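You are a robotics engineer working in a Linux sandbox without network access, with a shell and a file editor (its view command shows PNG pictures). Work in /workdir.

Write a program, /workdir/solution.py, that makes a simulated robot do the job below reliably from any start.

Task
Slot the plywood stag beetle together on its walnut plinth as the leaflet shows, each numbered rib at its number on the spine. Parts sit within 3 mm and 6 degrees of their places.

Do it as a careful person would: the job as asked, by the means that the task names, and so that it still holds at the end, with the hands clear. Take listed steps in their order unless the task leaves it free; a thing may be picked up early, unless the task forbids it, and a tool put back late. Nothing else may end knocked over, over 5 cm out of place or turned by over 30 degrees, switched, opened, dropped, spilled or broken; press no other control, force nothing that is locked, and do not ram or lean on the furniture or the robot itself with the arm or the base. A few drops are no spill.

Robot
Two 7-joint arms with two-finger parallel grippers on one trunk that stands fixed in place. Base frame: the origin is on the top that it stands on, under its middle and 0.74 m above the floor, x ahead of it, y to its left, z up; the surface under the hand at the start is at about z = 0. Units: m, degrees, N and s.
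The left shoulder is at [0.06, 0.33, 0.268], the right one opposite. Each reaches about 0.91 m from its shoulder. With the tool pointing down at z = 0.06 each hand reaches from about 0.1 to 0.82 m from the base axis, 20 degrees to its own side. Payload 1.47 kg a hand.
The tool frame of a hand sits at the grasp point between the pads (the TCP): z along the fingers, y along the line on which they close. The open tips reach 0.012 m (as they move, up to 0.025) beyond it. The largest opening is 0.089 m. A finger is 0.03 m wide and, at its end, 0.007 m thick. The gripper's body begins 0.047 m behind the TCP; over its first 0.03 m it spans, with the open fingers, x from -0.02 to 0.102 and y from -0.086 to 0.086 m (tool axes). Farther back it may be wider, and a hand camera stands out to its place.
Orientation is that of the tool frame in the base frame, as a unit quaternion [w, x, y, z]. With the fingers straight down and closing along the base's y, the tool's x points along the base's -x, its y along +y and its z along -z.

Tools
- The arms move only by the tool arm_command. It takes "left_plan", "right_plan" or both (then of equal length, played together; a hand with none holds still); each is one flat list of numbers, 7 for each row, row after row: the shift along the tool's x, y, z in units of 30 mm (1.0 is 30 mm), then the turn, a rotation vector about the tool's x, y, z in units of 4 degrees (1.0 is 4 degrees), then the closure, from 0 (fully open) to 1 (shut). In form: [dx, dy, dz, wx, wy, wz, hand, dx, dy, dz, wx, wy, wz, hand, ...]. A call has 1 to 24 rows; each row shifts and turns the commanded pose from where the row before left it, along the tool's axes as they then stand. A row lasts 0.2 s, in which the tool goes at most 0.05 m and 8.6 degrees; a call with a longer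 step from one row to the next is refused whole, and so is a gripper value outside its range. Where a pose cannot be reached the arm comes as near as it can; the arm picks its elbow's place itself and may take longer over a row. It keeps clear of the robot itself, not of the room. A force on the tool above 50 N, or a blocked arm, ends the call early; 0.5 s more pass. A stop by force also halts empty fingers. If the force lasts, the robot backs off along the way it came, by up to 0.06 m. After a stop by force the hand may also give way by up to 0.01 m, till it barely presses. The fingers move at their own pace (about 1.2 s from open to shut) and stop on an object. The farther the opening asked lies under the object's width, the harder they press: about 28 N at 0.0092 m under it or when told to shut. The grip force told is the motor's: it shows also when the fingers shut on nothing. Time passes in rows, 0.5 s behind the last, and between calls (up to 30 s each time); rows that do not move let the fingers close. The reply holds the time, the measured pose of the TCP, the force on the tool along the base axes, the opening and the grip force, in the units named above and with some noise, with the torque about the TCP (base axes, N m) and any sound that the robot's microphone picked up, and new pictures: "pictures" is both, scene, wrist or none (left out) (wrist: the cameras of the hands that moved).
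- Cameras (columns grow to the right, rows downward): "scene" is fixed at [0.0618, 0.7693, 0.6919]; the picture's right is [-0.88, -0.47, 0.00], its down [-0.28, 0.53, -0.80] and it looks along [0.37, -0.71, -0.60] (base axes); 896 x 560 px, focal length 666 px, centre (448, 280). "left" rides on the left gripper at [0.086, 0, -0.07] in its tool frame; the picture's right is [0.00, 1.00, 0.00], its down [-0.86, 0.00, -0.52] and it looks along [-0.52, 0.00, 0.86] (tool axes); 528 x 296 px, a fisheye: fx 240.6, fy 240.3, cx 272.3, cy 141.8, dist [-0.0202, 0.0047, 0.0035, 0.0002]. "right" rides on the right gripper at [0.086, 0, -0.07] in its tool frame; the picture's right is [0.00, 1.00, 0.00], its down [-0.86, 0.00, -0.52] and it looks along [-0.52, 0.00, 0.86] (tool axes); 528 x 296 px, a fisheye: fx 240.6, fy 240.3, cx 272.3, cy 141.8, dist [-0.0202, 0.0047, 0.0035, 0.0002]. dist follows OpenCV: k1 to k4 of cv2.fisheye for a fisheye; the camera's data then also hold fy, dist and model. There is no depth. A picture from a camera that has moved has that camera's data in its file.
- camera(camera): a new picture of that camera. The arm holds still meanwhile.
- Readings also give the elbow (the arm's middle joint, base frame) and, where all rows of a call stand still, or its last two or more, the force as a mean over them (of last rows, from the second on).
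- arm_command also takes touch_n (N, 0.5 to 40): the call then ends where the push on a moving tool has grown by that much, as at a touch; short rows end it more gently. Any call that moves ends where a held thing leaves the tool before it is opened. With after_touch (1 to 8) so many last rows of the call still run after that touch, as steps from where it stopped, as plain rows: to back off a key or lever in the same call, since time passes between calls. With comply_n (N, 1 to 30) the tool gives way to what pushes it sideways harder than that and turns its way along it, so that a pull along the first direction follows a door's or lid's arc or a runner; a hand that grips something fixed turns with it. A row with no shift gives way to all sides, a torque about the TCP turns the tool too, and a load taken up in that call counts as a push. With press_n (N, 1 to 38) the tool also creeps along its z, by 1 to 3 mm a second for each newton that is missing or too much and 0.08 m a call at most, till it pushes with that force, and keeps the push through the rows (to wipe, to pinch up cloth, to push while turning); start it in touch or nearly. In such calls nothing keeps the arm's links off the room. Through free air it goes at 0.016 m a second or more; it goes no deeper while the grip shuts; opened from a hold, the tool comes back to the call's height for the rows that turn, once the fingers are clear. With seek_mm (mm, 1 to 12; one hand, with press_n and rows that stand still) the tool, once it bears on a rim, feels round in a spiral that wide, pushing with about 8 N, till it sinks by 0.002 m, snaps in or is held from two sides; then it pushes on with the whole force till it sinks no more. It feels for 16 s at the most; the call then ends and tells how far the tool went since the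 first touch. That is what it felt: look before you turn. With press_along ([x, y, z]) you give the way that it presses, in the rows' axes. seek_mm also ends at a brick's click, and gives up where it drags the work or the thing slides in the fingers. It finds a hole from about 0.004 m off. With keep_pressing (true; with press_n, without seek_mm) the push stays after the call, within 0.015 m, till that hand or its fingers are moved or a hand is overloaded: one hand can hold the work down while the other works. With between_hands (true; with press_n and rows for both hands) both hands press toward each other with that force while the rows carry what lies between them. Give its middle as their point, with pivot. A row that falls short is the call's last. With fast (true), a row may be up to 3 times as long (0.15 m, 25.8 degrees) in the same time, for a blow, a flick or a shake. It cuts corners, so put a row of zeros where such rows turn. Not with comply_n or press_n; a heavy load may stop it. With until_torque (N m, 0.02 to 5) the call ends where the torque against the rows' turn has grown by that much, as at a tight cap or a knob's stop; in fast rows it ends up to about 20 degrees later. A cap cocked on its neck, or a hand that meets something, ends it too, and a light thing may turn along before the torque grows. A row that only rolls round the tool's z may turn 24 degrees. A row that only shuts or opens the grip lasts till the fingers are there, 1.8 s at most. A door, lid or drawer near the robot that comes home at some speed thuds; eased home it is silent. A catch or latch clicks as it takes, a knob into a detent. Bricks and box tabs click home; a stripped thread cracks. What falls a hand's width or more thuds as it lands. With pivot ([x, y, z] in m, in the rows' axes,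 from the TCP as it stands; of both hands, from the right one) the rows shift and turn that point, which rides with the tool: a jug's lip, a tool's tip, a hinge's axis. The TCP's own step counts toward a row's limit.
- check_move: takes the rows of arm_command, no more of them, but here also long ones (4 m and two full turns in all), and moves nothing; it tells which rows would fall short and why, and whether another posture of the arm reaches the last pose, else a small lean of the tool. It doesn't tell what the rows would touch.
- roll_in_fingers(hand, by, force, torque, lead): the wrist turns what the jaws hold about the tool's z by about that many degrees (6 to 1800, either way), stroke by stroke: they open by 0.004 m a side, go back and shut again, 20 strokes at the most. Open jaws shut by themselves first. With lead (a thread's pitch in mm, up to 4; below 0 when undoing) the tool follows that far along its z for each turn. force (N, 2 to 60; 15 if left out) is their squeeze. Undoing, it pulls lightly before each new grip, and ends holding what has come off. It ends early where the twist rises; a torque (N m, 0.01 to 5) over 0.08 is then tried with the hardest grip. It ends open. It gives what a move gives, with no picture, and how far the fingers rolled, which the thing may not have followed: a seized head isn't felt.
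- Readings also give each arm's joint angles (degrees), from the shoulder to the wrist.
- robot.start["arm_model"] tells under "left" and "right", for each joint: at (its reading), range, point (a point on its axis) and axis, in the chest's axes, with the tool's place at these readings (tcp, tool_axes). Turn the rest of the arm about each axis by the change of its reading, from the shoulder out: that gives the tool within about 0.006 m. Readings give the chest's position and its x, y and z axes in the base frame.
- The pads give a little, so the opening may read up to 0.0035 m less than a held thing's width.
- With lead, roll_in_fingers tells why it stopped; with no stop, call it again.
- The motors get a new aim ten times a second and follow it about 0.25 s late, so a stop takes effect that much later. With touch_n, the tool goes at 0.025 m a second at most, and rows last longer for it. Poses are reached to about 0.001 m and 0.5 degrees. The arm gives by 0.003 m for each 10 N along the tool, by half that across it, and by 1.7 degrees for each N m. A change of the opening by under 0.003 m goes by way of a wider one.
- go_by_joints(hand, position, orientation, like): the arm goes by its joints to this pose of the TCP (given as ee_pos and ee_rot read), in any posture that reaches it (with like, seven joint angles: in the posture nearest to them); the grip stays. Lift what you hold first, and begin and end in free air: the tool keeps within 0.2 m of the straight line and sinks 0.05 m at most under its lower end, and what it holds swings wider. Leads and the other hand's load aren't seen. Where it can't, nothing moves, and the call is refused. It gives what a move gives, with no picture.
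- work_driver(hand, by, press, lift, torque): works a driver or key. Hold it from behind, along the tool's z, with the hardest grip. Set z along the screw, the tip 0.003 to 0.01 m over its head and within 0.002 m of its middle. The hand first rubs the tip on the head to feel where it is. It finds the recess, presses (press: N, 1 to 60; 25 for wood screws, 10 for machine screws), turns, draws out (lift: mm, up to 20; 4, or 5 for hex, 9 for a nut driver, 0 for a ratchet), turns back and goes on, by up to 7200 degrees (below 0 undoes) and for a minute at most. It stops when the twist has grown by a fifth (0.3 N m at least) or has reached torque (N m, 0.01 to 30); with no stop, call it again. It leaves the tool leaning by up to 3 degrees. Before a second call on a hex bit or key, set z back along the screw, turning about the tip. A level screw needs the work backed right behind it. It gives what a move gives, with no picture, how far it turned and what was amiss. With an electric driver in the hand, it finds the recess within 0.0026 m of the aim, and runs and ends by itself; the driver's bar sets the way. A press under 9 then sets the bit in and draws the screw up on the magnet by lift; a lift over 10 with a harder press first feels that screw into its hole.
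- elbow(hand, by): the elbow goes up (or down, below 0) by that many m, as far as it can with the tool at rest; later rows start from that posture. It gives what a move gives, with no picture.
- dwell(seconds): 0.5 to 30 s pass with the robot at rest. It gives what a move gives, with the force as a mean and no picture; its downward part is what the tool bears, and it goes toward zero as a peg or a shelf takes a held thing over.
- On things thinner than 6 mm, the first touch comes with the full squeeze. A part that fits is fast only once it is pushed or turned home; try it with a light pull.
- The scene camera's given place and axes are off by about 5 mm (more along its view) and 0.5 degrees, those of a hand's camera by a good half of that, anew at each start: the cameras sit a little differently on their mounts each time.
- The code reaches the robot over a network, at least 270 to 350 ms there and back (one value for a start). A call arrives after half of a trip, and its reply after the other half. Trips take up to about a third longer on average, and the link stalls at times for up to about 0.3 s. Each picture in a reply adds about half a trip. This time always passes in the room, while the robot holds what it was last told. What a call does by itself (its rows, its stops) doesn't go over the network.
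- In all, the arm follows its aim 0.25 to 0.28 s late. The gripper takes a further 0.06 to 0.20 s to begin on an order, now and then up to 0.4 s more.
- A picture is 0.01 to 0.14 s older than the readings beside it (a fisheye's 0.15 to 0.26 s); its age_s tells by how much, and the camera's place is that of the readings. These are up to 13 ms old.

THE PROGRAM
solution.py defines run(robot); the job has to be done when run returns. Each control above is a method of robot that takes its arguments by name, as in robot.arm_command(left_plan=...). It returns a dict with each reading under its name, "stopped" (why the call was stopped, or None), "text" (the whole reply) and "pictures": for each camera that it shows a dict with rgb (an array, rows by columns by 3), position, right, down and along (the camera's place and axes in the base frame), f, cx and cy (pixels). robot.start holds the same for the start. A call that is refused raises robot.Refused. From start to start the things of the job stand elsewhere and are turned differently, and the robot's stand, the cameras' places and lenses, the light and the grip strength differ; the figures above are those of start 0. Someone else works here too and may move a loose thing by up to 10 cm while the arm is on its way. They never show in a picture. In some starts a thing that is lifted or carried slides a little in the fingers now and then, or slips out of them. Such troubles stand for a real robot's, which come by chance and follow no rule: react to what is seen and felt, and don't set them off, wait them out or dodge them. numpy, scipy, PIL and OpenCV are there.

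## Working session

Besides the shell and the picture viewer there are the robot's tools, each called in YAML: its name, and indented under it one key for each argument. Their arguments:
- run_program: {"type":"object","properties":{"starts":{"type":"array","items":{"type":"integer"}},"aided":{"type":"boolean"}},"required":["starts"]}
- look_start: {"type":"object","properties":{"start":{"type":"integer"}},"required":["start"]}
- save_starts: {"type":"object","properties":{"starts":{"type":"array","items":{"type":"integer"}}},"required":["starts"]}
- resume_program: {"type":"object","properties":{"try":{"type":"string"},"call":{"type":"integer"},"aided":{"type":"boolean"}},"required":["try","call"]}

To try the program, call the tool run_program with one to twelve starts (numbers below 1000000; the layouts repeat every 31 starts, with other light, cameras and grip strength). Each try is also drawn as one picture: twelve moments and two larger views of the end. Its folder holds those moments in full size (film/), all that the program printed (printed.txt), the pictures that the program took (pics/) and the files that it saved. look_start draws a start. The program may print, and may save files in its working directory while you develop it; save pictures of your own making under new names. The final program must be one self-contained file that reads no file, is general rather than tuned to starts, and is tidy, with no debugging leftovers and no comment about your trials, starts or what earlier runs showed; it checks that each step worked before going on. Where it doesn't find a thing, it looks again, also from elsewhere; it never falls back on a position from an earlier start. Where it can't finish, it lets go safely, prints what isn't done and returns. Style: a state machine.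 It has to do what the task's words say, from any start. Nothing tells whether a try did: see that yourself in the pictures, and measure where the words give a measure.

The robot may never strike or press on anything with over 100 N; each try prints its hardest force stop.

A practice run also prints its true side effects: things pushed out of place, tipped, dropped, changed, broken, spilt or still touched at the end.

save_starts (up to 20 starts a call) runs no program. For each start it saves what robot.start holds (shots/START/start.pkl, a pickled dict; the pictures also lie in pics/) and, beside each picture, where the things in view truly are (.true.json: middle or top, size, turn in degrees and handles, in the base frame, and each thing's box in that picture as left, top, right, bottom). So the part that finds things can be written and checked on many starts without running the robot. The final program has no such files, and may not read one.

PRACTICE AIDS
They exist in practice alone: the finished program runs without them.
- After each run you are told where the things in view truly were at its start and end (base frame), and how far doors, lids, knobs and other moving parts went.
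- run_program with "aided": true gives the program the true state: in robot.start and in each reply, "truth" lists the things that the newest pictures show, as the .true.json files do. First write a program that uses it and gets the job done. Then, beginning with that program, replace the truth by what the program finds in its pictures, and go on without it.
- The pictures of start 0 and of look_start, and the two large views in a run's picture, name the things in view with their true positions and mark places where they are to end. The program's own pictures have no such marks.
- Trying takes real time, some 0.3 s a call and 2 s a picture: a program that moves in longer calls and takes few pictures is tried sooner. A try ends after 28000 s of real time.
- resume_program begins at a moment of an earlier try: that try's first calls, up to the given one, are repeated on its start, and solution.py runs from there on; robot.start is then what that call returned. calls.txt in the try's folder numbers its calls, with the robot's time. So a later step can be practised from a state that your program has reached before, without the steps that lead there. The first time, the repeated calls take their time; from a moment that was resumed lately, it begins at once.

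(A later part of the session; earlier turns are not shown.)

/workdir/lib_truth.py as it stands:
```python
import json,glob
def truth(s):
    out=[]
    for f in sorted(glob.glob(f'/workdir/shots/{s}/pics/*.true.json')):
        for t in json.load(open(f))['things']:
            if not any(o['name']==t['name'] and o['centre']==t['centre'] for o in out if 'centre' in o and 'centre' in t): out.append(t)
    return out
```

View /workdir/pics/m0.png

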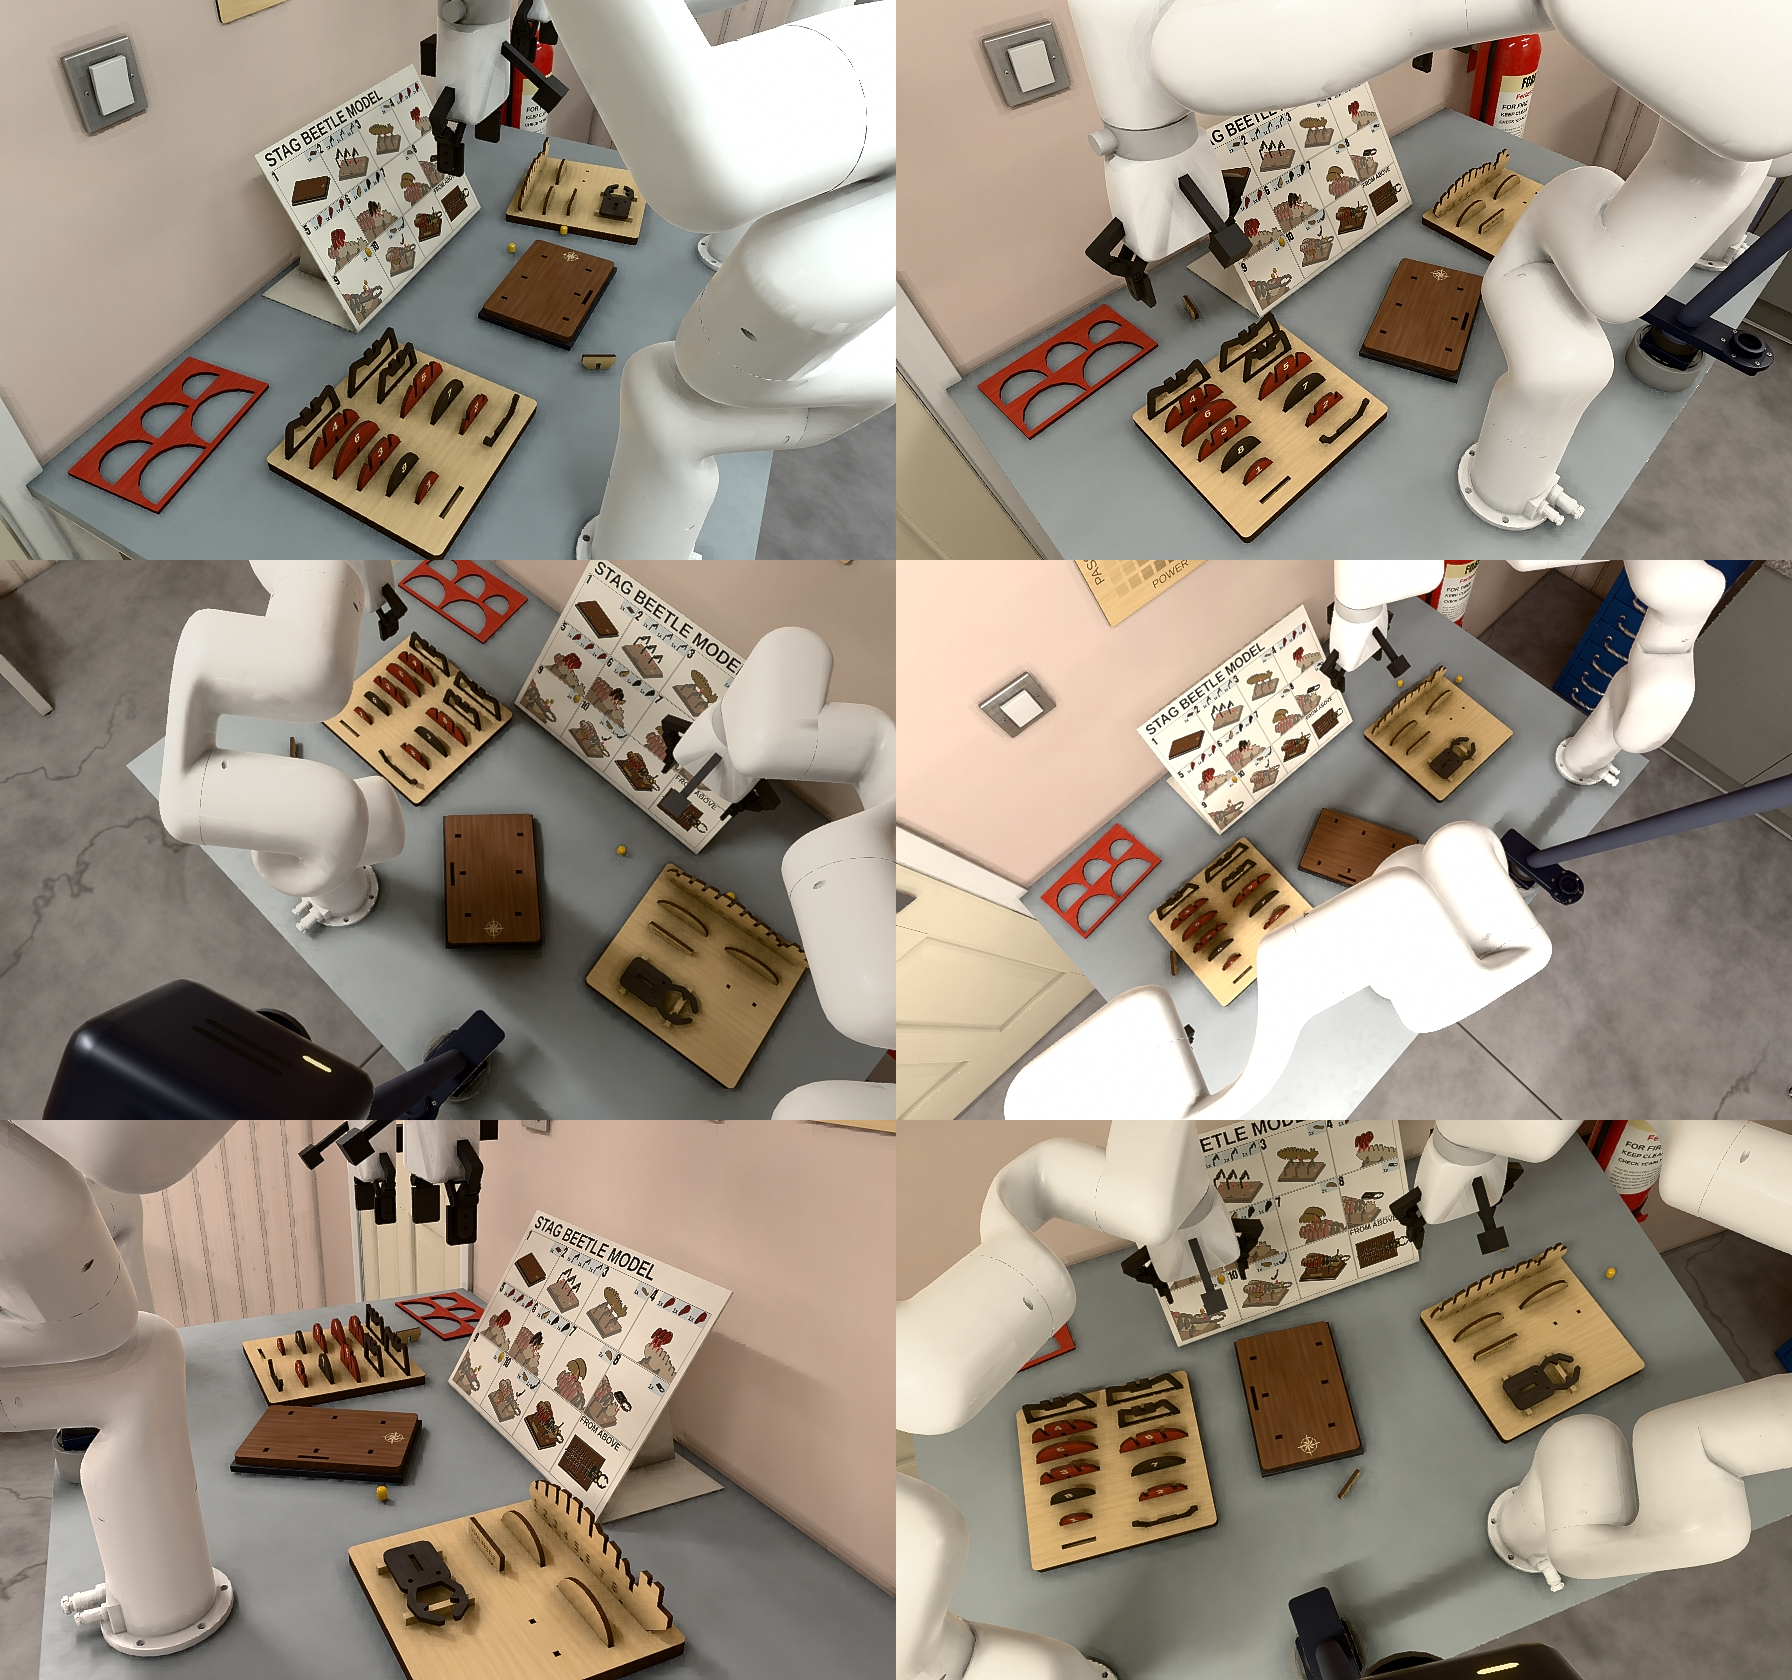

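View /workdir/pics/m6.png

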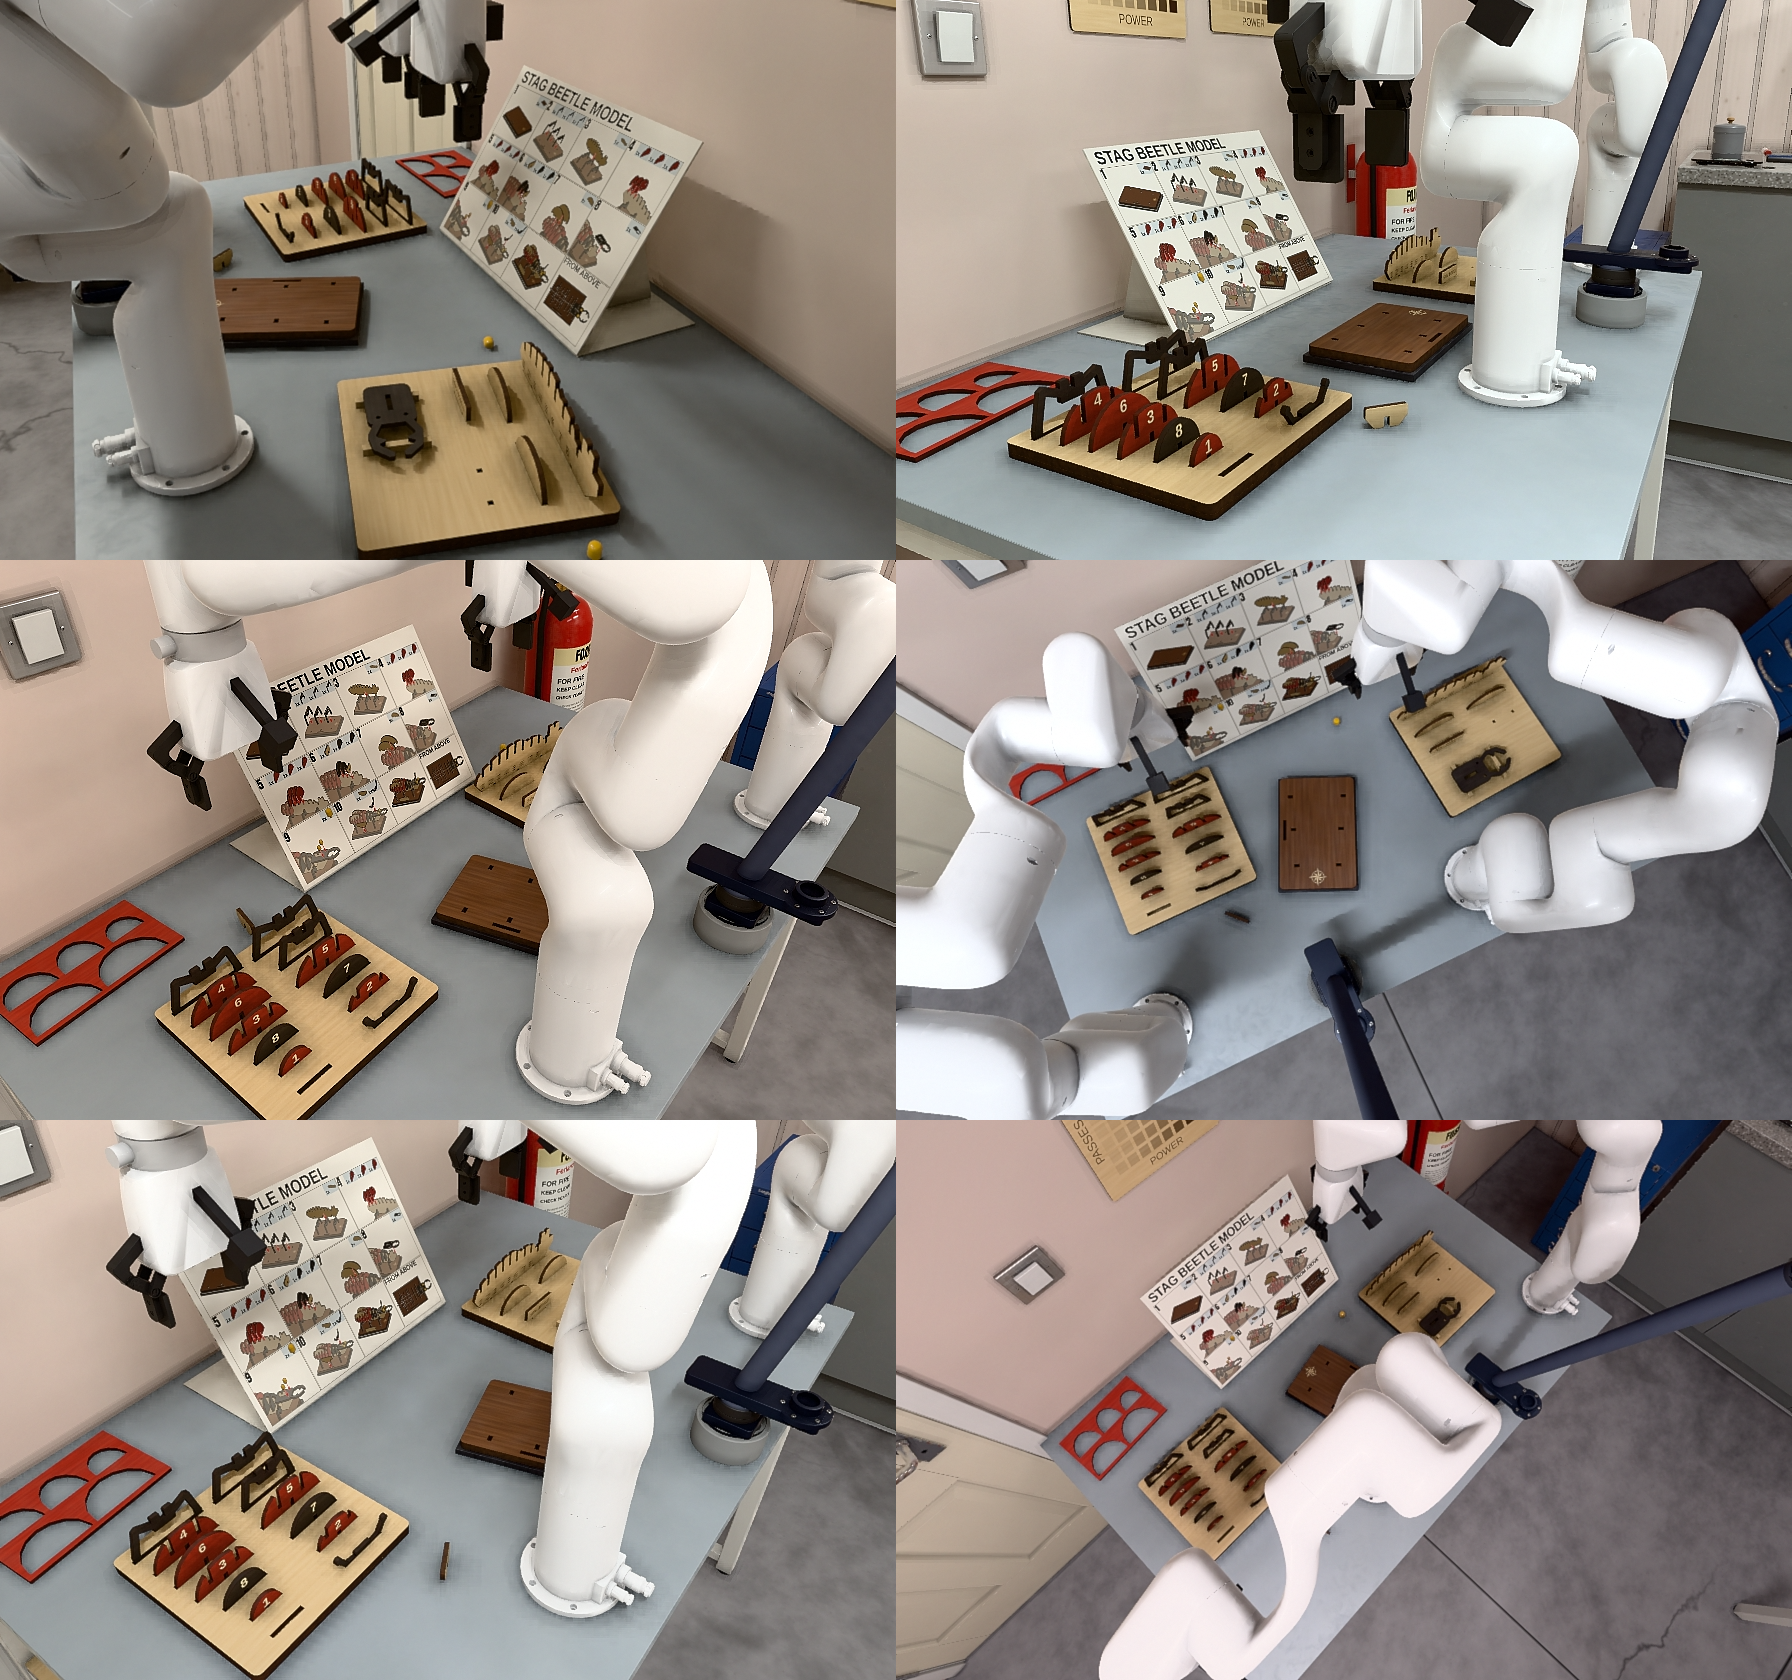

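View /workdir/pics/m12.png

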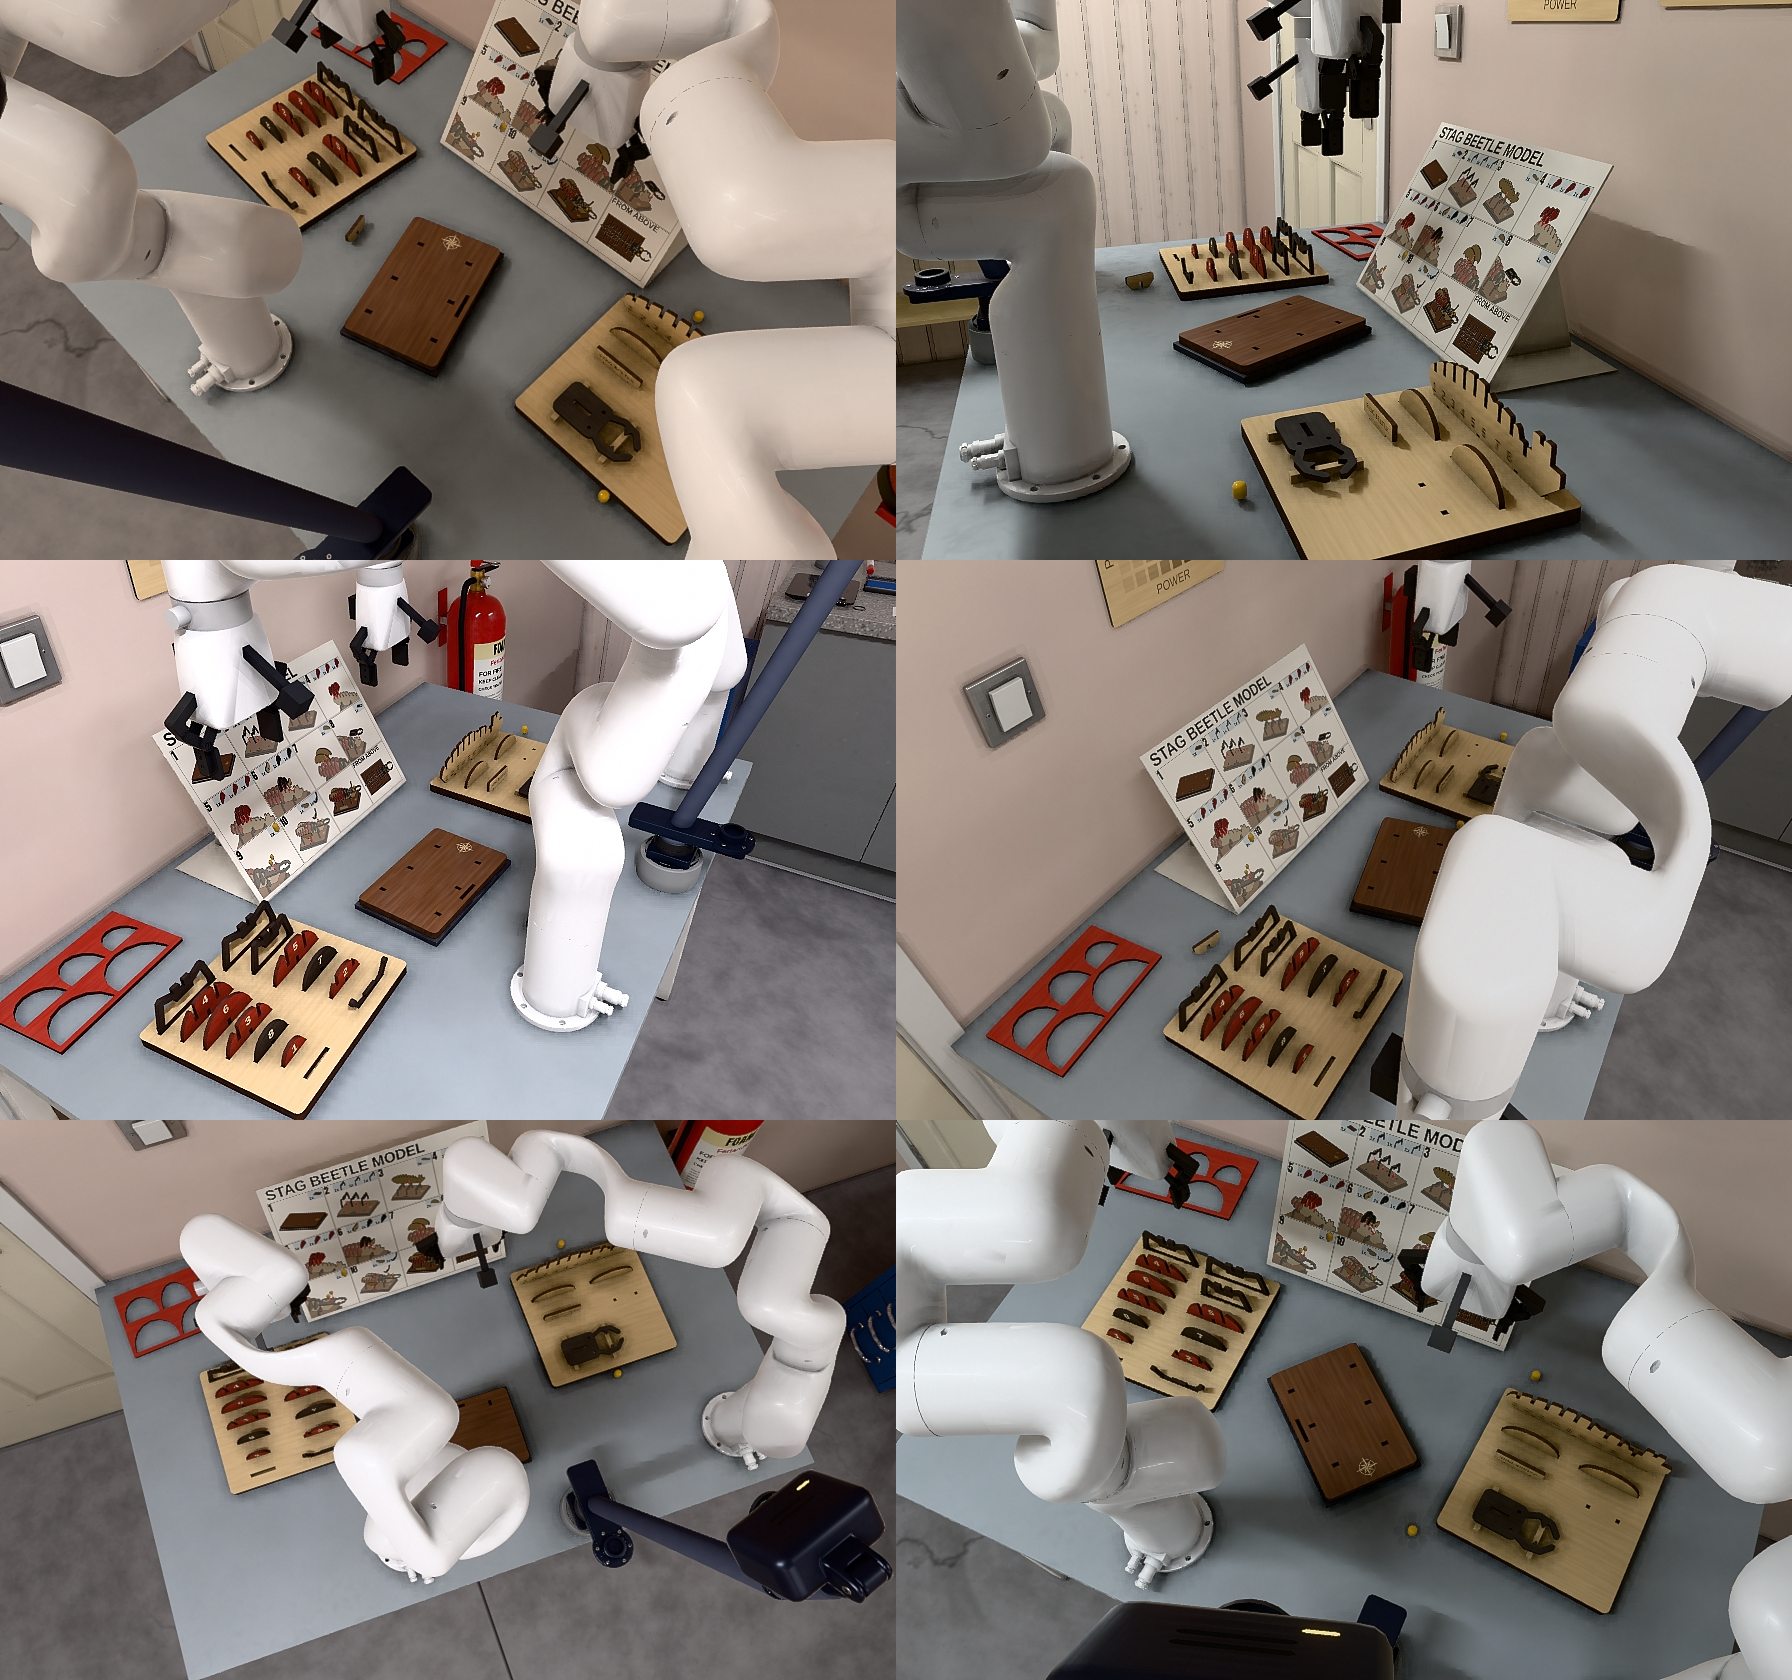

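```bash
cd /workdir && python3 -c "
from lib_truth import *
import pickle, numpy as np
for s in range(31):
    T={}
    for t in truth(s): T.setdefault(t['name'],t)
    d=pickle.load(open(f'shots/{s}/start.pkl','rb'))
    f=lambda n:'%6.3f %6.3f %5.0f'%(T[n]['centre'][0],T[n]['centre'][1],T[n]['yaw'])
    print('%2d'%s,'P',f('walnut plinth'),T['walnut plinth']['foot_top_z'][0],'| W',f('wide leg arch'),'| S',f('spine piece'),'| N',f('neck piece'),T['neck piece']['tilt'],'|',np.round(d['pictures']['scene']['position'],2),int(d['pictures']['scene']['f']), d['chest position'][2])
for s in range(0,31,3):
    d=pickle.load(open(f'shots/{s}/start.pkl','rb'))
    print(d['left_ee_pos'],d['right_ee_pos'],d['arm_model']['left']['point'][0],[d['pictures']['left'][k] for k in ('f','fy','cx','cy','dist')],d['pictures']['left']['rgb'].shape, np.round(d['pictures']['left']['position']-d['left_ee_pos'],4), d['pictures']['left']['along'])
"
```

```text
 0 P  0.310 -0.072   -91 0.0 | W  0.461  0.227   -93 | S  0.465 -0.379   -81 | N  0.189  0.055    28 0 | [0.06 0.77 0.69] 665 0.2681
 1 P  0.318  0.172   -66 0.0 | W  0.461  0.422   -90 | S  0.463 -0.157   -90 | N  0.602  0.431   167 0 | [-0.08  0.78  0.74] 617 0.268
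 2 P  0.249  0.167  -133 0.0 | W  0.474  0.421   -89 | S  0.470 -0.154   -83 | N  0.170  0.579    49 0 | [-0.06 -0.05  1.09] 699 0.268
 3 P  0.279  0.205  -157 0.0 | W  0.466  0.418   -93 | S  0.450 -0.154   -92 | N  0.389  0.633   -35 0 | [0.04 0.51 1.11] 536 0.2679
 4 P  0.293 -0.083   -30 0.0 | W  0.461  0.122   -90 | S  0.474 -0.451   -89 | N  0.522  0.232  -175 0 | [ 0.09 -0.98  0.53] 763 0.2681
 5 P  0.374 -0.088   172 0.0 | W  0.456  0.126   -96 | S  0.428 -0.452   -83 | N  0.211 -0.110   -55 0 | [-0.1   0.02  1.06] 751 0.268
 6 P  0.204 -0.091   159 0.0 | W  0.467  0.148   -86 | S  0.424 -0.460  -102 | N  0.157  0.089  -139 0 | [ 0.06 -1.02  0.56] 769 0.2679
 7 P  0.244  0.264   -90 0.0 | W  0.422  0.536   -90 | S  0.368 -0.113   -91 | N  0.149  0.497    47 0 | [-0.16  1.18  0.35] 769 0.268
 8 P  0.246  0.159  -164 0.0 | W  0.461  0.422   -90 | S  0.473 -0.152   -94 | N  0.532  0.439   -11 0 | [-0.16  0.81  0.71] 703 0.2679
 9 P  0.270 -0.086   156 0.0 | W  0.461  0.122   -90 | S  0.421 -0.453   -86 | N  0.185  0.119  -136 0 | [ 0.03 -0.03  1.12] 575 0.2681
10 P  0.204  0.148  -163 0.0 | W  0.477  0.464   -89 | S  0.463 -0.157   -90 | N  0.186  0.418   -60 0 | [-0.16  0.87  0.77] 769 0.2682
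11 P  0.258  0.239    12 0.0 | W  0.411  0.530   -90 | S  0.382 -0.112   -91 | N  0.068  0.505  -163 0 | [-0.01  0.52  1.13] 493 0.268
12 P  0.298  0.214    17 0.0 | W  0.465  0.484   -95 | S  0.474 -0.134   -92 | N  0.304  0.369    16 0 | [-0.11 -0.22  0.95] 759 0.2681
13 P  0.339 -0.101  -155 0.0 | W  0.466  0.176   -90 | S  0.463 -0.456   -90 | N  0.191  0.199  -160 0 | [ 0.09 -1.06  0.42] 769 0.2681
14 P  0.317  0.218   -93 0.0 | W  0.478  0.474   -86 | S  0.447 -0.151   -91 | N  0.146  0.217    95 0 | [-0.12  0.94  0.74] 691 0.268
15 P  0.330  0.203   -76 0.0 | W  0.461  0.472   -90 | S  0.463 -0.107   -90 | N  0.532  0.510  -105 0 | [0.03 0.95 0.84] 657 0.2681
16 P  0.197  0.175    89 0.0 | W  0.461  0.422   -90 | S  0.463 -0.157   -90 | N  0.570  0.432    96 0 | [-0.08  0.29  1.42] 769 0.2679
17 P  0.312  0.172  -131 0.0 | W  0.465  0.429   -89 | S  0.431 -0.168   -95 | N  0.165  0.347    83 0 | [-0.12 -0.03  1.08] 769 0.2681
18 P  0.218  0.111  -174 0.0 | W  0.470  0.410   -91 | S  0.463 -0.157   -90 | N  0.522  0.692  -127 0 | [-0.01 -0.03  1.15] 599 0.268
19 P  0.271  0.195    77 0.0 | W  0.461  0.472   -90 | S  0.419 -0.124   -94 | N  0.362  0.372    28 0 | [-0.31  0.98  1.59] 769 0.268
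20 P  0.313  0.195   -90 0.0 | W  0.471  0.418   -92 | S  0.465 -0.156   -84 | N  0.156  0.266    -8 0 | [0.07 0.08 1.15] 698 0.268
21 P  0.307  0.221    84 0.0 | W  0.461  0.472   -90 | S  0.475 -0.094   -88 | N  0.434  0.706    -6 0 | [-0.4   1.96  1.41] 769 0.2681
22 P  0.275  0.116     5 0.0 | W  0.461  0.372   -90 | S  0.473 -0.208   -94 | N  0.537  0.393   -70 0 | [-0.07  0.1   1.06] 769 0.268
23 P  0.234 -0.063  -169 0.0 | W  0.462  0.119   -90 | S  0.463 -0.476   -90 | N  0.171  0.091    56 0 | [-0.43 -0.89  1.07] 769 0.2682
24 P  0.277  0.269   -16 0.0 | W  0.411  0.472   -90 | S  0.379 -0.151  -105 | N  0.370  0.694     3 0 | [-0.01 -0.1   1.08] 642 0.2682
25 P  0.248  0.174  -176 0.0 | W  0.414  0.474   -90 | S  0.371 -0.103   -89 | N  0.228  0.390    38 0 | [0.02 0.32 1.13] 593 0.2679
26 P  0.224  0.182   -96 0.0 | W  0.470  0.416   -93 | S  0.463 -0.157   -90 | N  0.214  0.478   -40 0 | [0.06 0.92 0.74] 616 0.2679
27 P  0.228  0.197   101 0.0 | W  0.422  0.488   -92 | S  0.377 -0.116   -92 | N  0.241  0.369  -117 0 | [-0.02  0.95  0.74] 621 0.2678
28 P  0.358  0.134    85 0.0 | W  0.460  0.410   -90 | S  0.454 -0.153   -95 | N  0.594  0.463  -150 0 | [-0.05 -0.3   0.96] 681 0.2681
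29 P  0.265  0.247    13 0.0 | W  0.460  0.476   -90 | S  0.466 -0.109   -96 | N  0.582  0.479  -116 0 | [-0.11  1.02  0.4 ] 769 0.2681
30 P  0.221 -0.076   -20 0.0 | W  0.471  0.183   -89 | S  0.463 -0.457   -90 | N  0.438  0.037   119 0 | [ 0.06 -0.82  0.84] 732 0.268
[0.3706, 0.1264, 0.3389] [0.4397, -0.2605, 0.3367] [0.06, 0.33, 0.0] [240.6, 240.3, 272.3, 141.8, array([-0.0202,  0.0047,  0.0035,  0.0002])] (296, 528, 3) [-0.0863  0.0003  0.0696] [ 5.165e-01 -8.000e-04 -8.563e-01]
[0.1864, 0.71, 0.3462] [0.4619, 0.0287, 0.3136] [0.06, 0.33, 0.0] [240.6, 240.3, 272.3, 141.8, array([-0.0202,  0.0047,  0.0035,  0.0002])] (296, 528, 3) [-0.0867  0.0001  0.0697] [ 0.5162  0.0011 -0.8564]
[0.4565, 0.0764, 0.2613] [0.3886, -0.251, 0.3058] [0.06, 0.33, 0.0] [240.6, 240.3, 272.3, 141.8, array([-0.0202,  0.0047,  0.0035,  0.0002])] (296, 528, 3) [-0.0864 -0.0002  0.0698] [ 0.5181  0.0013 -0.8553]
[0.4508, 0.1046, 0.2509] [0.405, -0.2754, 0.2613] [0.06, 0.33, 0.0] [240.6, 240.3, 272.3, 141.8, array([-0.0202,  0.0047,  0.0035,  0.0002])] (296, 528, 3) [-0.0862 -0.0002  0.0696] [ 0.5174  0.     -0.8558]
[0.3671, 0.3913, 0.3036] [0.4542, 0.0881, 0.2873] [0.06, 0.33, 0.0] [240.6, 240.3, 272.3, 141.8, array([-0.0202,  0.0047,  0.0035,  0.0002])] (296, 528, 3) [-0.0863 -0.0001  0.0697] [ 5.168e-01  8.000e-04 -8.561e-01]
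[0.0683, 0.7302, 0.2936] [0.3891, 0.0445, 0.3422] [0.06, 0.33, 0.0] [240.6, 240.3, 272.3, 141.8, array([-0.0202,  0.0047,  0.0035,  0.0002])] (296, 528, 3) [-0.0859  0.0004  0.0697] [ 5.17e-01 -2.00e-04 -8.56e-01]
[0.3161, 0.4615, 0.2593] [0.386, 0.0657, 0.3436] [0.06, 0.33, 0.0] [240.6, 240.3, 272.3, 141.8, array([-0.0202,  0.0047,  0.0035,  0.0002])] (296, 528, 3) [-0.0865  0.0001  0.0698] [ 5.182e-01  8.000e-04 -8.553e-01]
[0.1863, 0.71, 0.2541] [0.4602, 0.0492, 0.2567] [0.06, 0.33, 0.0] [240.6, 240.3, 272.3, 141.8, array([-0.0202,  0.0047,  0.0035,  0.0002])] (296, 528, 3) [-0.0862  0.0001  0.0695] [ 0.5176  0.0011 -0.8556]
[0.3473, 0.5303, 0.267] [0.3897, 0.0379, 0.3479] [0.06, 0.33, 0.0] [240.6, 240.3, 272.3, 141.8, array([-0.0202,  0.0047,  0.0035,  0.0002])] (296, 528, 3) [-0.0863  0.      0.0699] [ 0.5176 -0.002  -0.8556]
[0.3855, 0.4713, 0.3537] [0.3877, 0.0552, 0.3253] [0.06, 0.33, 0.0] [240.6, 240.3, 272.3, 141.8, array([-0.0202,  0.0047,  0.0035,  0.0002])] (296, 528, 3) [-0.0861  0.0001  0.0695] [ 5.171e-01 -4.000e-04 -8.560e-01]
[0.4623, 0.0241, 0.2654] [0.4568, -0.4098, 0.329] [0.06, 0.33, 0.0] [240.6, 240.3, 272.3, 141.8, array([-0.0202,  0.0047,  0.0035,  0.0002])] (296, 528, 3) [-0.0866 -0.0001  0.0698] [ 5.186e-01  6.000e-04 -8.551e-01]
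```

look_start:
  start: 4

```text
time: 0.0
left_ee_pos: [0.4414, 0.139, 0.2685]
left_ee_rot: [0.0, 0.0, 1.0, 0.0]
left_force: [0.5, 1.1, -0.8]
left_wrist_torque: [0.0, -0.05, -0.02]
left_grip_width: 0.0888
left_gripper_force: 0.1
left_joint angles: [40.1, -9.8, -12.6, 120.5, -2.3, 69.1, -151.5]
left_elbow: [0.0671, 0.3369, 0.5646]
right_ee_pos: [0.4006, -0.2318, 0.3361]
right_ee_rot: [0.0, -0.001, 1.0, 0.0]
right_force: [0.1, 0.2, 0.3]
right_wrist_torque: [-0.02, 0.04, -0.03]
right_grip_width: 0.0889
right_gripper_force: 0.1
right_joint angles: [77.1, -37.7, -43.5, 121.2, -24.9, 88.3, -139.0]
right_elbow: [0.0633, -0.4801, 0.5215]
chest position: [-0.0, 0.0, 0.2681]
chest axes: [[1.0, 0.0004, 0.0], [-0.0004, 1.0, 0.0], [0.0, 0.0, 1.0]]
pictures: runs/003_start4/pics/000_scene.png, runs/003_start4/pics/000_right.png, runs/003_start4/pics/000_left.png
```

```bash
cd /workdir && python3 -c "
from PIL import Image
im=Image.open('shots/4/pics/000_scene.png').crop((440,80,750,420)).resize((1240,1360),Image.LANCZOS); im.save('pics/leaf4.png')
"
```

```text
(no output)
```

View /workdir/pics/leaf4.png

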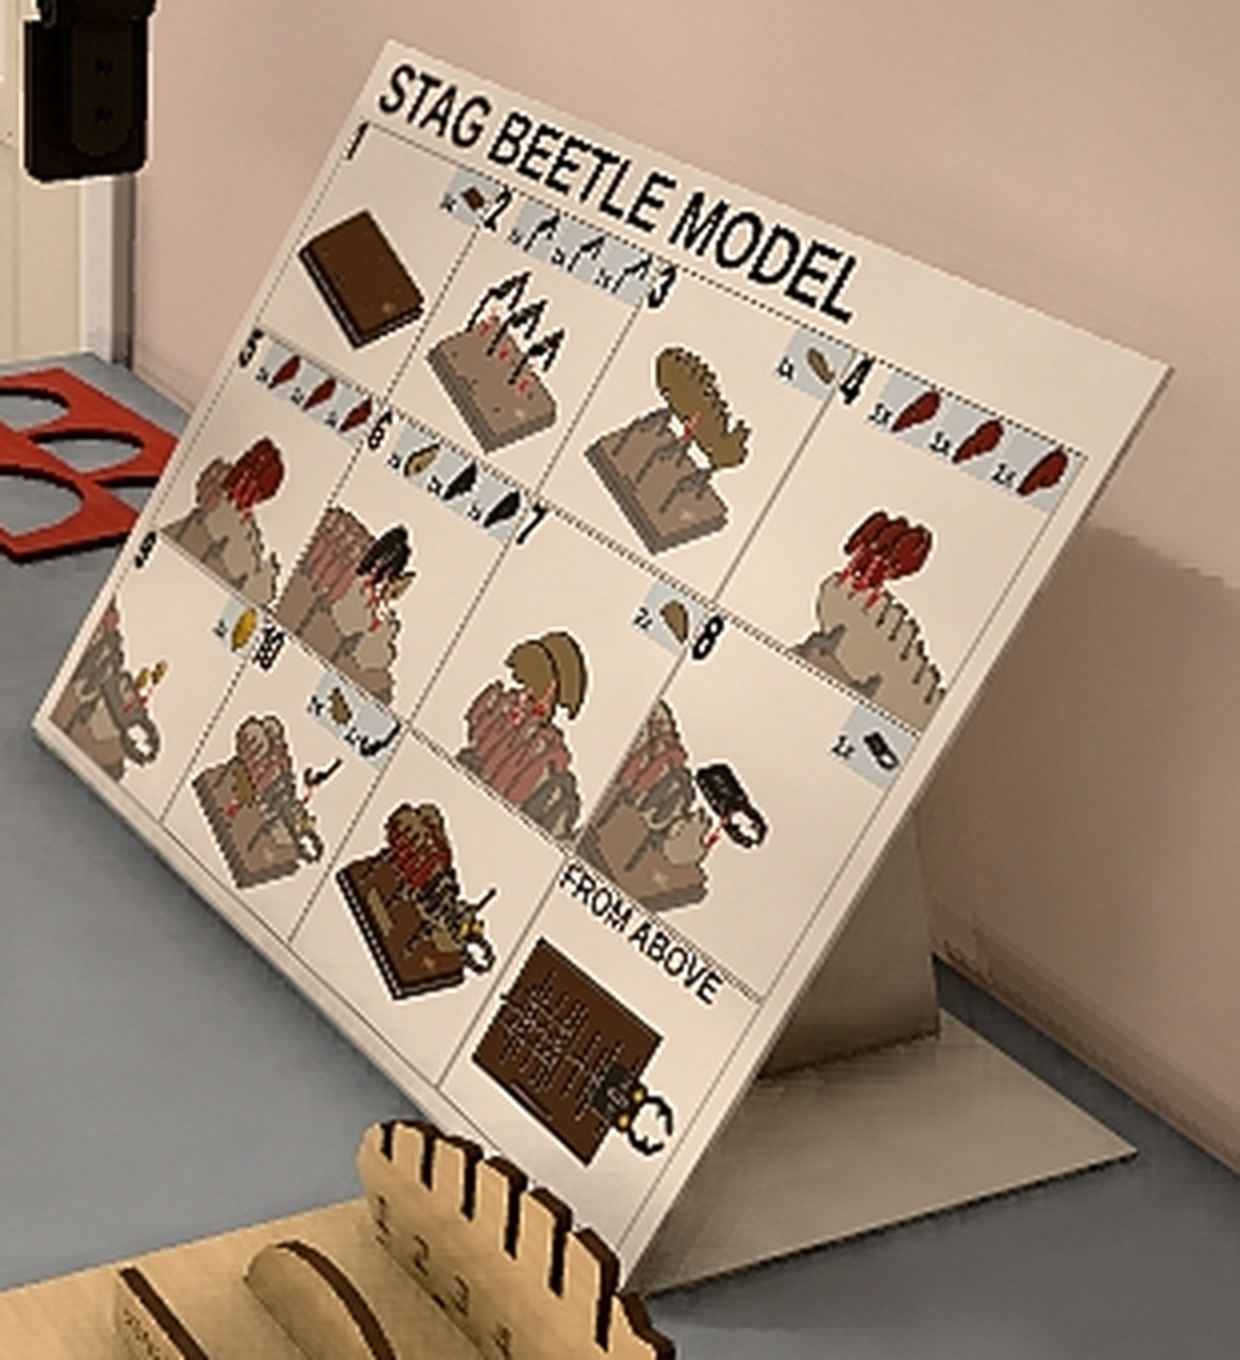

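View /workdir/runs/003_start4/pics/000_scene.png

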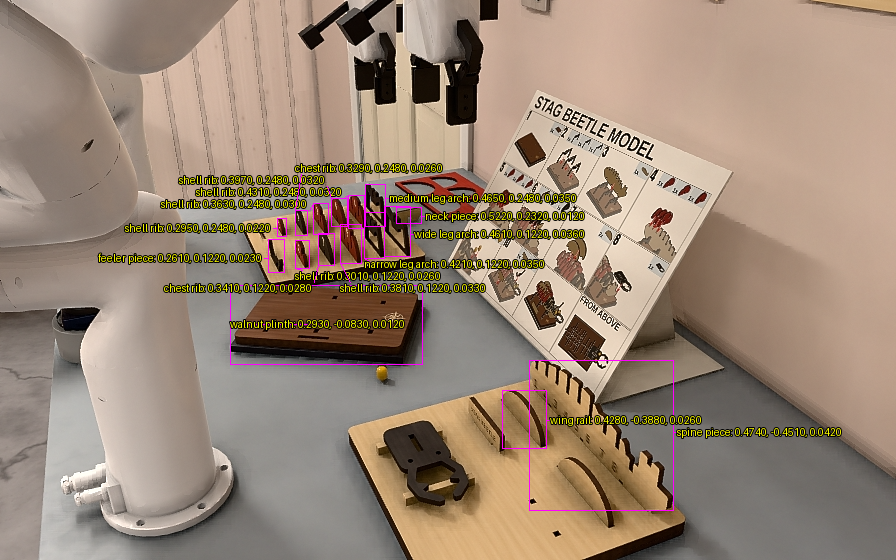

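```bash
cd /workdir && ls -R runs | head -30; cat > solution.py <<'E'
import pprint
def run(robot):
    print([a for a in dir(robot) if not a.startswith('_')])
    pprint.pprint(robot.start.get('truth'), width=220)
    r = robot.arm_command(left_plan=[0,0,0,0,0,0,0.5]*2, pictures='wrist')
    print(r['text'])
    print({k:v for k,v in r.items() if k not in('pictures','text','truth')})
    print(list(r['pictures']))
    r = robot.check_move(left_plan=[0,0,30,0,0,0,0.5]*2)
    print({k:v for k,v in r.items() if k not in('pictures','truth')})
    r = robot.camera(camera='left')
    print({k:v for k,v in r.items() if k not in('pictures','truth')})
E
```

```text
runs:
003_start4

runs/003_start4:
pics

runs/003_start4/pics:
000_left.json
000_left.png
000_right.json
000_right.png
000_scene.json
000_scene.png
```

run_program:
  starts: [0]
  aided: true

```text
start 0: the program ran to its end; ended at 3 s after 3 calls; force stops 0; side effects: none; picture: runs/004_start0/film.png
truly, at the start (base frame, m): walnut plinth middle [0.31, -0.072, 0.012], turned -91.0 degrees; wide leg arch middle [0.461, 0.227, 0.036], turned -93.0 degrees; medium leg arch middle [0.471, 0.353, 0.035], turned -93.0 degrees; narrow leg arch middle [0.421, 0.229, 0.035], turned -93.0 degrees; shell rib middle [0.301, 0.361, 0.022], turned -93.0 degrees; shell rib middle [0.301, 0.235, 0.026], turned -93.0 degrees; shell rib middle [0.369, 0.358, 0.03], turned -93.0 degrees; shell rib middle [0.437, 0.355, 0.032], turned -93.0 degrees; shell rib middle [0.381, 0.231, 0.033], turned -93.0 degrees; shell rib middle [0.403, 0.356, 0.032], turned -93.0 degrees; chest rib middle [0.341, 0.233, 0.028], turned -93.0 degrees; chest rib middle [0.335, 0.359, 0.026], turned -93.0 degrees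; neck piece middle [0.189, 0.055, 0.012], turned 28.0 degrees; feeler piece middle [0.261, 0.237, 0.023], turned -93.0 degrees; spine piece middle [0.465, -0.379, 0.042], turned -81.0 degrees; wing rail middle [0.411, -0.323, 0.026], turned -81.0 degrees
truly, at the end (base frame, m): walnut plinth middle [0.31, -0.072, 0.012], turned -91.0 degrees; wide leg arch middle [0.461, 0.227, 0.036], turned -93.0 degrees; medium leg arch middle [0.471, 0.353, 0.035], turned -93.0 degrees; narrow leg arch middle [0.421, 0.229, 0.035], turned -93.0 degrees; shell rib middle [0.301, 0.361, 0.022], turned -93.0 degrees; shell rib middle [0.301, 0.235, 0.026], turned -93.0 degrees; shell rib middle [0.369, 0.358, 0.03], turned -93.0 degrees; shell rib middle [0.437, 0.355, 0.032], turned -93.0 degrees; shell rib middle [0.381, 0.231, 0.033], turned -93.0 degrees; shell rib middle [0.403, 0.356, 0.032], turned -93.0 degrees; chest rib middle [0.341, 0.233, 0.028], turned -93.0 degrees; chest rib middle [0.335, 0.359, 0.026], turned -93.0 degrees; neck piece middle [0.189, 0.055, 0.012], turned 28.0 degrees; feeler piece middle [0.261, 0.237, 0.023], turned -93.0 degrees; spine piece middle [0.465, -0.379, 0.042], turned -81.0 degrees; wing rail middle [0.411, -0.323, 0.026], turned -81.0 degrees
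aw': -93.0},
 {'centre': [0.465, -0.379, 0.042], 'foot_top_z': [0.006, 0.079], 'name': 'spine piece', 'size': [0.253, 0.006, 0.073], 'tilt': 0, 'yaw': -81.0},
 {'centre': [0.411, -0.323, 0.026], 'foot_top_z': [0.006, 0.046], 'name': 'wing rail', 'size': [0.09, 0.006, 0.04], 'tilt': 0, 'yaw': -81.0}]
time: 1.7
left_ee_pos: [0.3705, 0.1261, 0.339]
left_ee_rot: [0.0, 0.0, 1.0, 0.0]
left_force: [-0.1, 0.2, 1.1]
left_mean force: [-0.03, 0.08, 0.14]
left_wrist_torque: [-0.01, 0.01, 0.02]
left_grip_width: 0.0441
left_gripper_force: 0.0
left_joint angles: [58.1, -22.4, -19.9, 119.3, -7.5, 81.9, -139.4]
left_elbow: [0.0431, 0.3982, 0.558]
right_ee_pos: [0.4397, -0.2605, 0.3366]
right_ee_rot: [0.0, 0.0, 1.0, 0.0]
right_force: [0.2, -1.3, 0.1]
right_mean force: [-0.12, 0.0, 0.08]
right_wrist_torque: [-0.02, -0.02, -0.03]
right_grip_width: 0.0888
right_gripper_force: 0.1
right_joint angles: [85.9, -39.2, -53.7, 115.3, -30.6, 90.4, -140.9]
right_elbow: [0.092, -0.4923, 0.5138]
left joints allow a turn about the tool's z of: [40.0, -330.0]
chest position: [0.0, -0.0, 0.2681]
chest axes: [[1.0, 0.0, 0.0], [0.0, 1.0, 0.0], [0.0, 0.0, 1.0]]
{'stopped': None, 'time': 1.7, 'left_ee_pos': [0.3705, 0.1261, 0.339], 'left_ee_rot': [0.0, 0.0, 1.0, 0.0], 'left_force': [-0.1, 0.2, 1.1], 'left_mean force': [-0.03, 0.08, 0.14], 'left_wrist_torque': [-0.01, 0.01, 0.02], 'left_grip_width': 0.0441, 'left_gripper_force': 0.0, 'left_joint angles': [58.1, -22.4, -19.9, 119.3, -7.5, 81.9, -139.4], 'left_elbow': [0.0431, 0.3982, 0.558], 'right_ee_pos': [0.4397, -0.2605, 0.3366], 'right_ee_rot': [0.0, 0.0, 1.0, 0.0], 'right_force': [0.2, -1.3, 0.1], 'right_mean force': [-0.12, 0.0, 0.08], 'right_wrist_torque': [-0.02, -0.02, -0.03], 'right_grip_width': 0.0888, 'right_gripper_force': 0.1, 'right_joint angles':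 [85.9, -39.2, -53.7, 115.3, -30.6, 90.4, -140.9], 'right_elbow': [0.092, -0.4923, 0.5138], "left joints allow a turn about the tool's z of": [40.0, -330.0], 'chest position': [0.0, -0.0, 0.2681], 'chest axes': [[1.0, 0.0, 0.0], [0.0, 1.0, 0.0], [0.0, 0.0, 1.0]]}
['left']
{'stopped': None, 'text': 'left hand would fall short: row 1, 2 (row 1: joint 2 at its end (1 is at the shoulder); short by 0.05 m and 0.0 degrees; no clear posture reaches the last pose from here)', 'left hand would fall short': 'row 1, 2 (row 1: joint 2 at its end (1 is at the shoulder); short by 0.05 m and 0.0 degrees; no clear posture reaches the last pose from here)'}
{'stopped': None, 'text': 'taken', 'taken': ''}
```

```bash
cd /workdir; ls -R runs/004_start0; cat runs/004_start0/calls.txt; head -3 runs/004_start0/printed.txt; python3 -c "
from PIL import Image;import glob
for f in sorted(glob.glob('runs/004_start0/film/*'))+['runs/004_start0/film.png']: print(f,Image.open(f).size)
import cv2,scipy,numpy;print(cv2.__version__,scipy.__version__,numpy.__version__)
try:
    import matplotlib; print('mpl')
except Exception as e: print(e)
"; which gcc g++
```

```text
runs/004_start0:
calls.txt
film
film.png
pics
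printed.txt
solution.py

runs/004_start0/film:
00_0s.png
01_0s.png
02_0s.png
03_0s.png
04_0s.png
05_0s.png
06_3s.png
07_3s.png
08_3s.png
09_3s.png
10_3s.png
11_3s.png

runs/004_start0/pics:
000_left.json
000_left.png
000_right.json
000_right.png
000_scene.json
000_scene.png
001_left.json
001_left.png
003_left.json
003_left.png
1 1.7 s arm_command
2 2.2 s check_move
3 2.5 s camera
['Refused', 'start']
[{'centre': [0.31, -0.072, 0.012], 'foot_top_z': [0.0, 0.024], 'name': 'walnut plinth', 'size': [0.228, 0.154, 0.024], 'tilt': 0, 'yaw': -91.0},
 {'centre': [0.461, 0.227, 0.036], 'foot_top_z': [0.006, 0.065], 'name': 'wide leg arch', 'size': [0.114, 0.006, 0.059], 'tilt': 0, 'yaw': -93.0},
runs/004_start0/film/00_0s.png (640, 400)
runs/004_start0/film/01_0s.png (640, 400)
runs/004_start0/film/02_0s.png (640, 400)
runs/004_start0/film/03_0s.png (640, 400)
runs/004_start0/film/04_0s.png (640, 400)
runs/004_start0/film/05_0s.png (640, 400)
runs/004_start0/film/06_3s.png (640, 400)
runs/004_start0/film/07_3s.png (640, 400)
runs/004_start0/film/08_3s.png (640, 400)
runs/004_start0/film/09_3s.png (640, 400)
runs/004_start0/film/10_3s.png (640, 400)
runs/004_start0/film/11_3s.png (640, 400)
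runs/004_start0/film.png (1280, 1000)
4.12.0 1.16.1 2.3.5
No module named 'matplotlib'which: no gcc in (/usr/local/sbin:/usr/local/bin:/usr/sbin:/usr/bin:/sbin:/bin)
which: no g++ in (/usr/local/sbin:/usr/local/bin:/usr/sbin:/usr/bin:/sbin:/bin)
```

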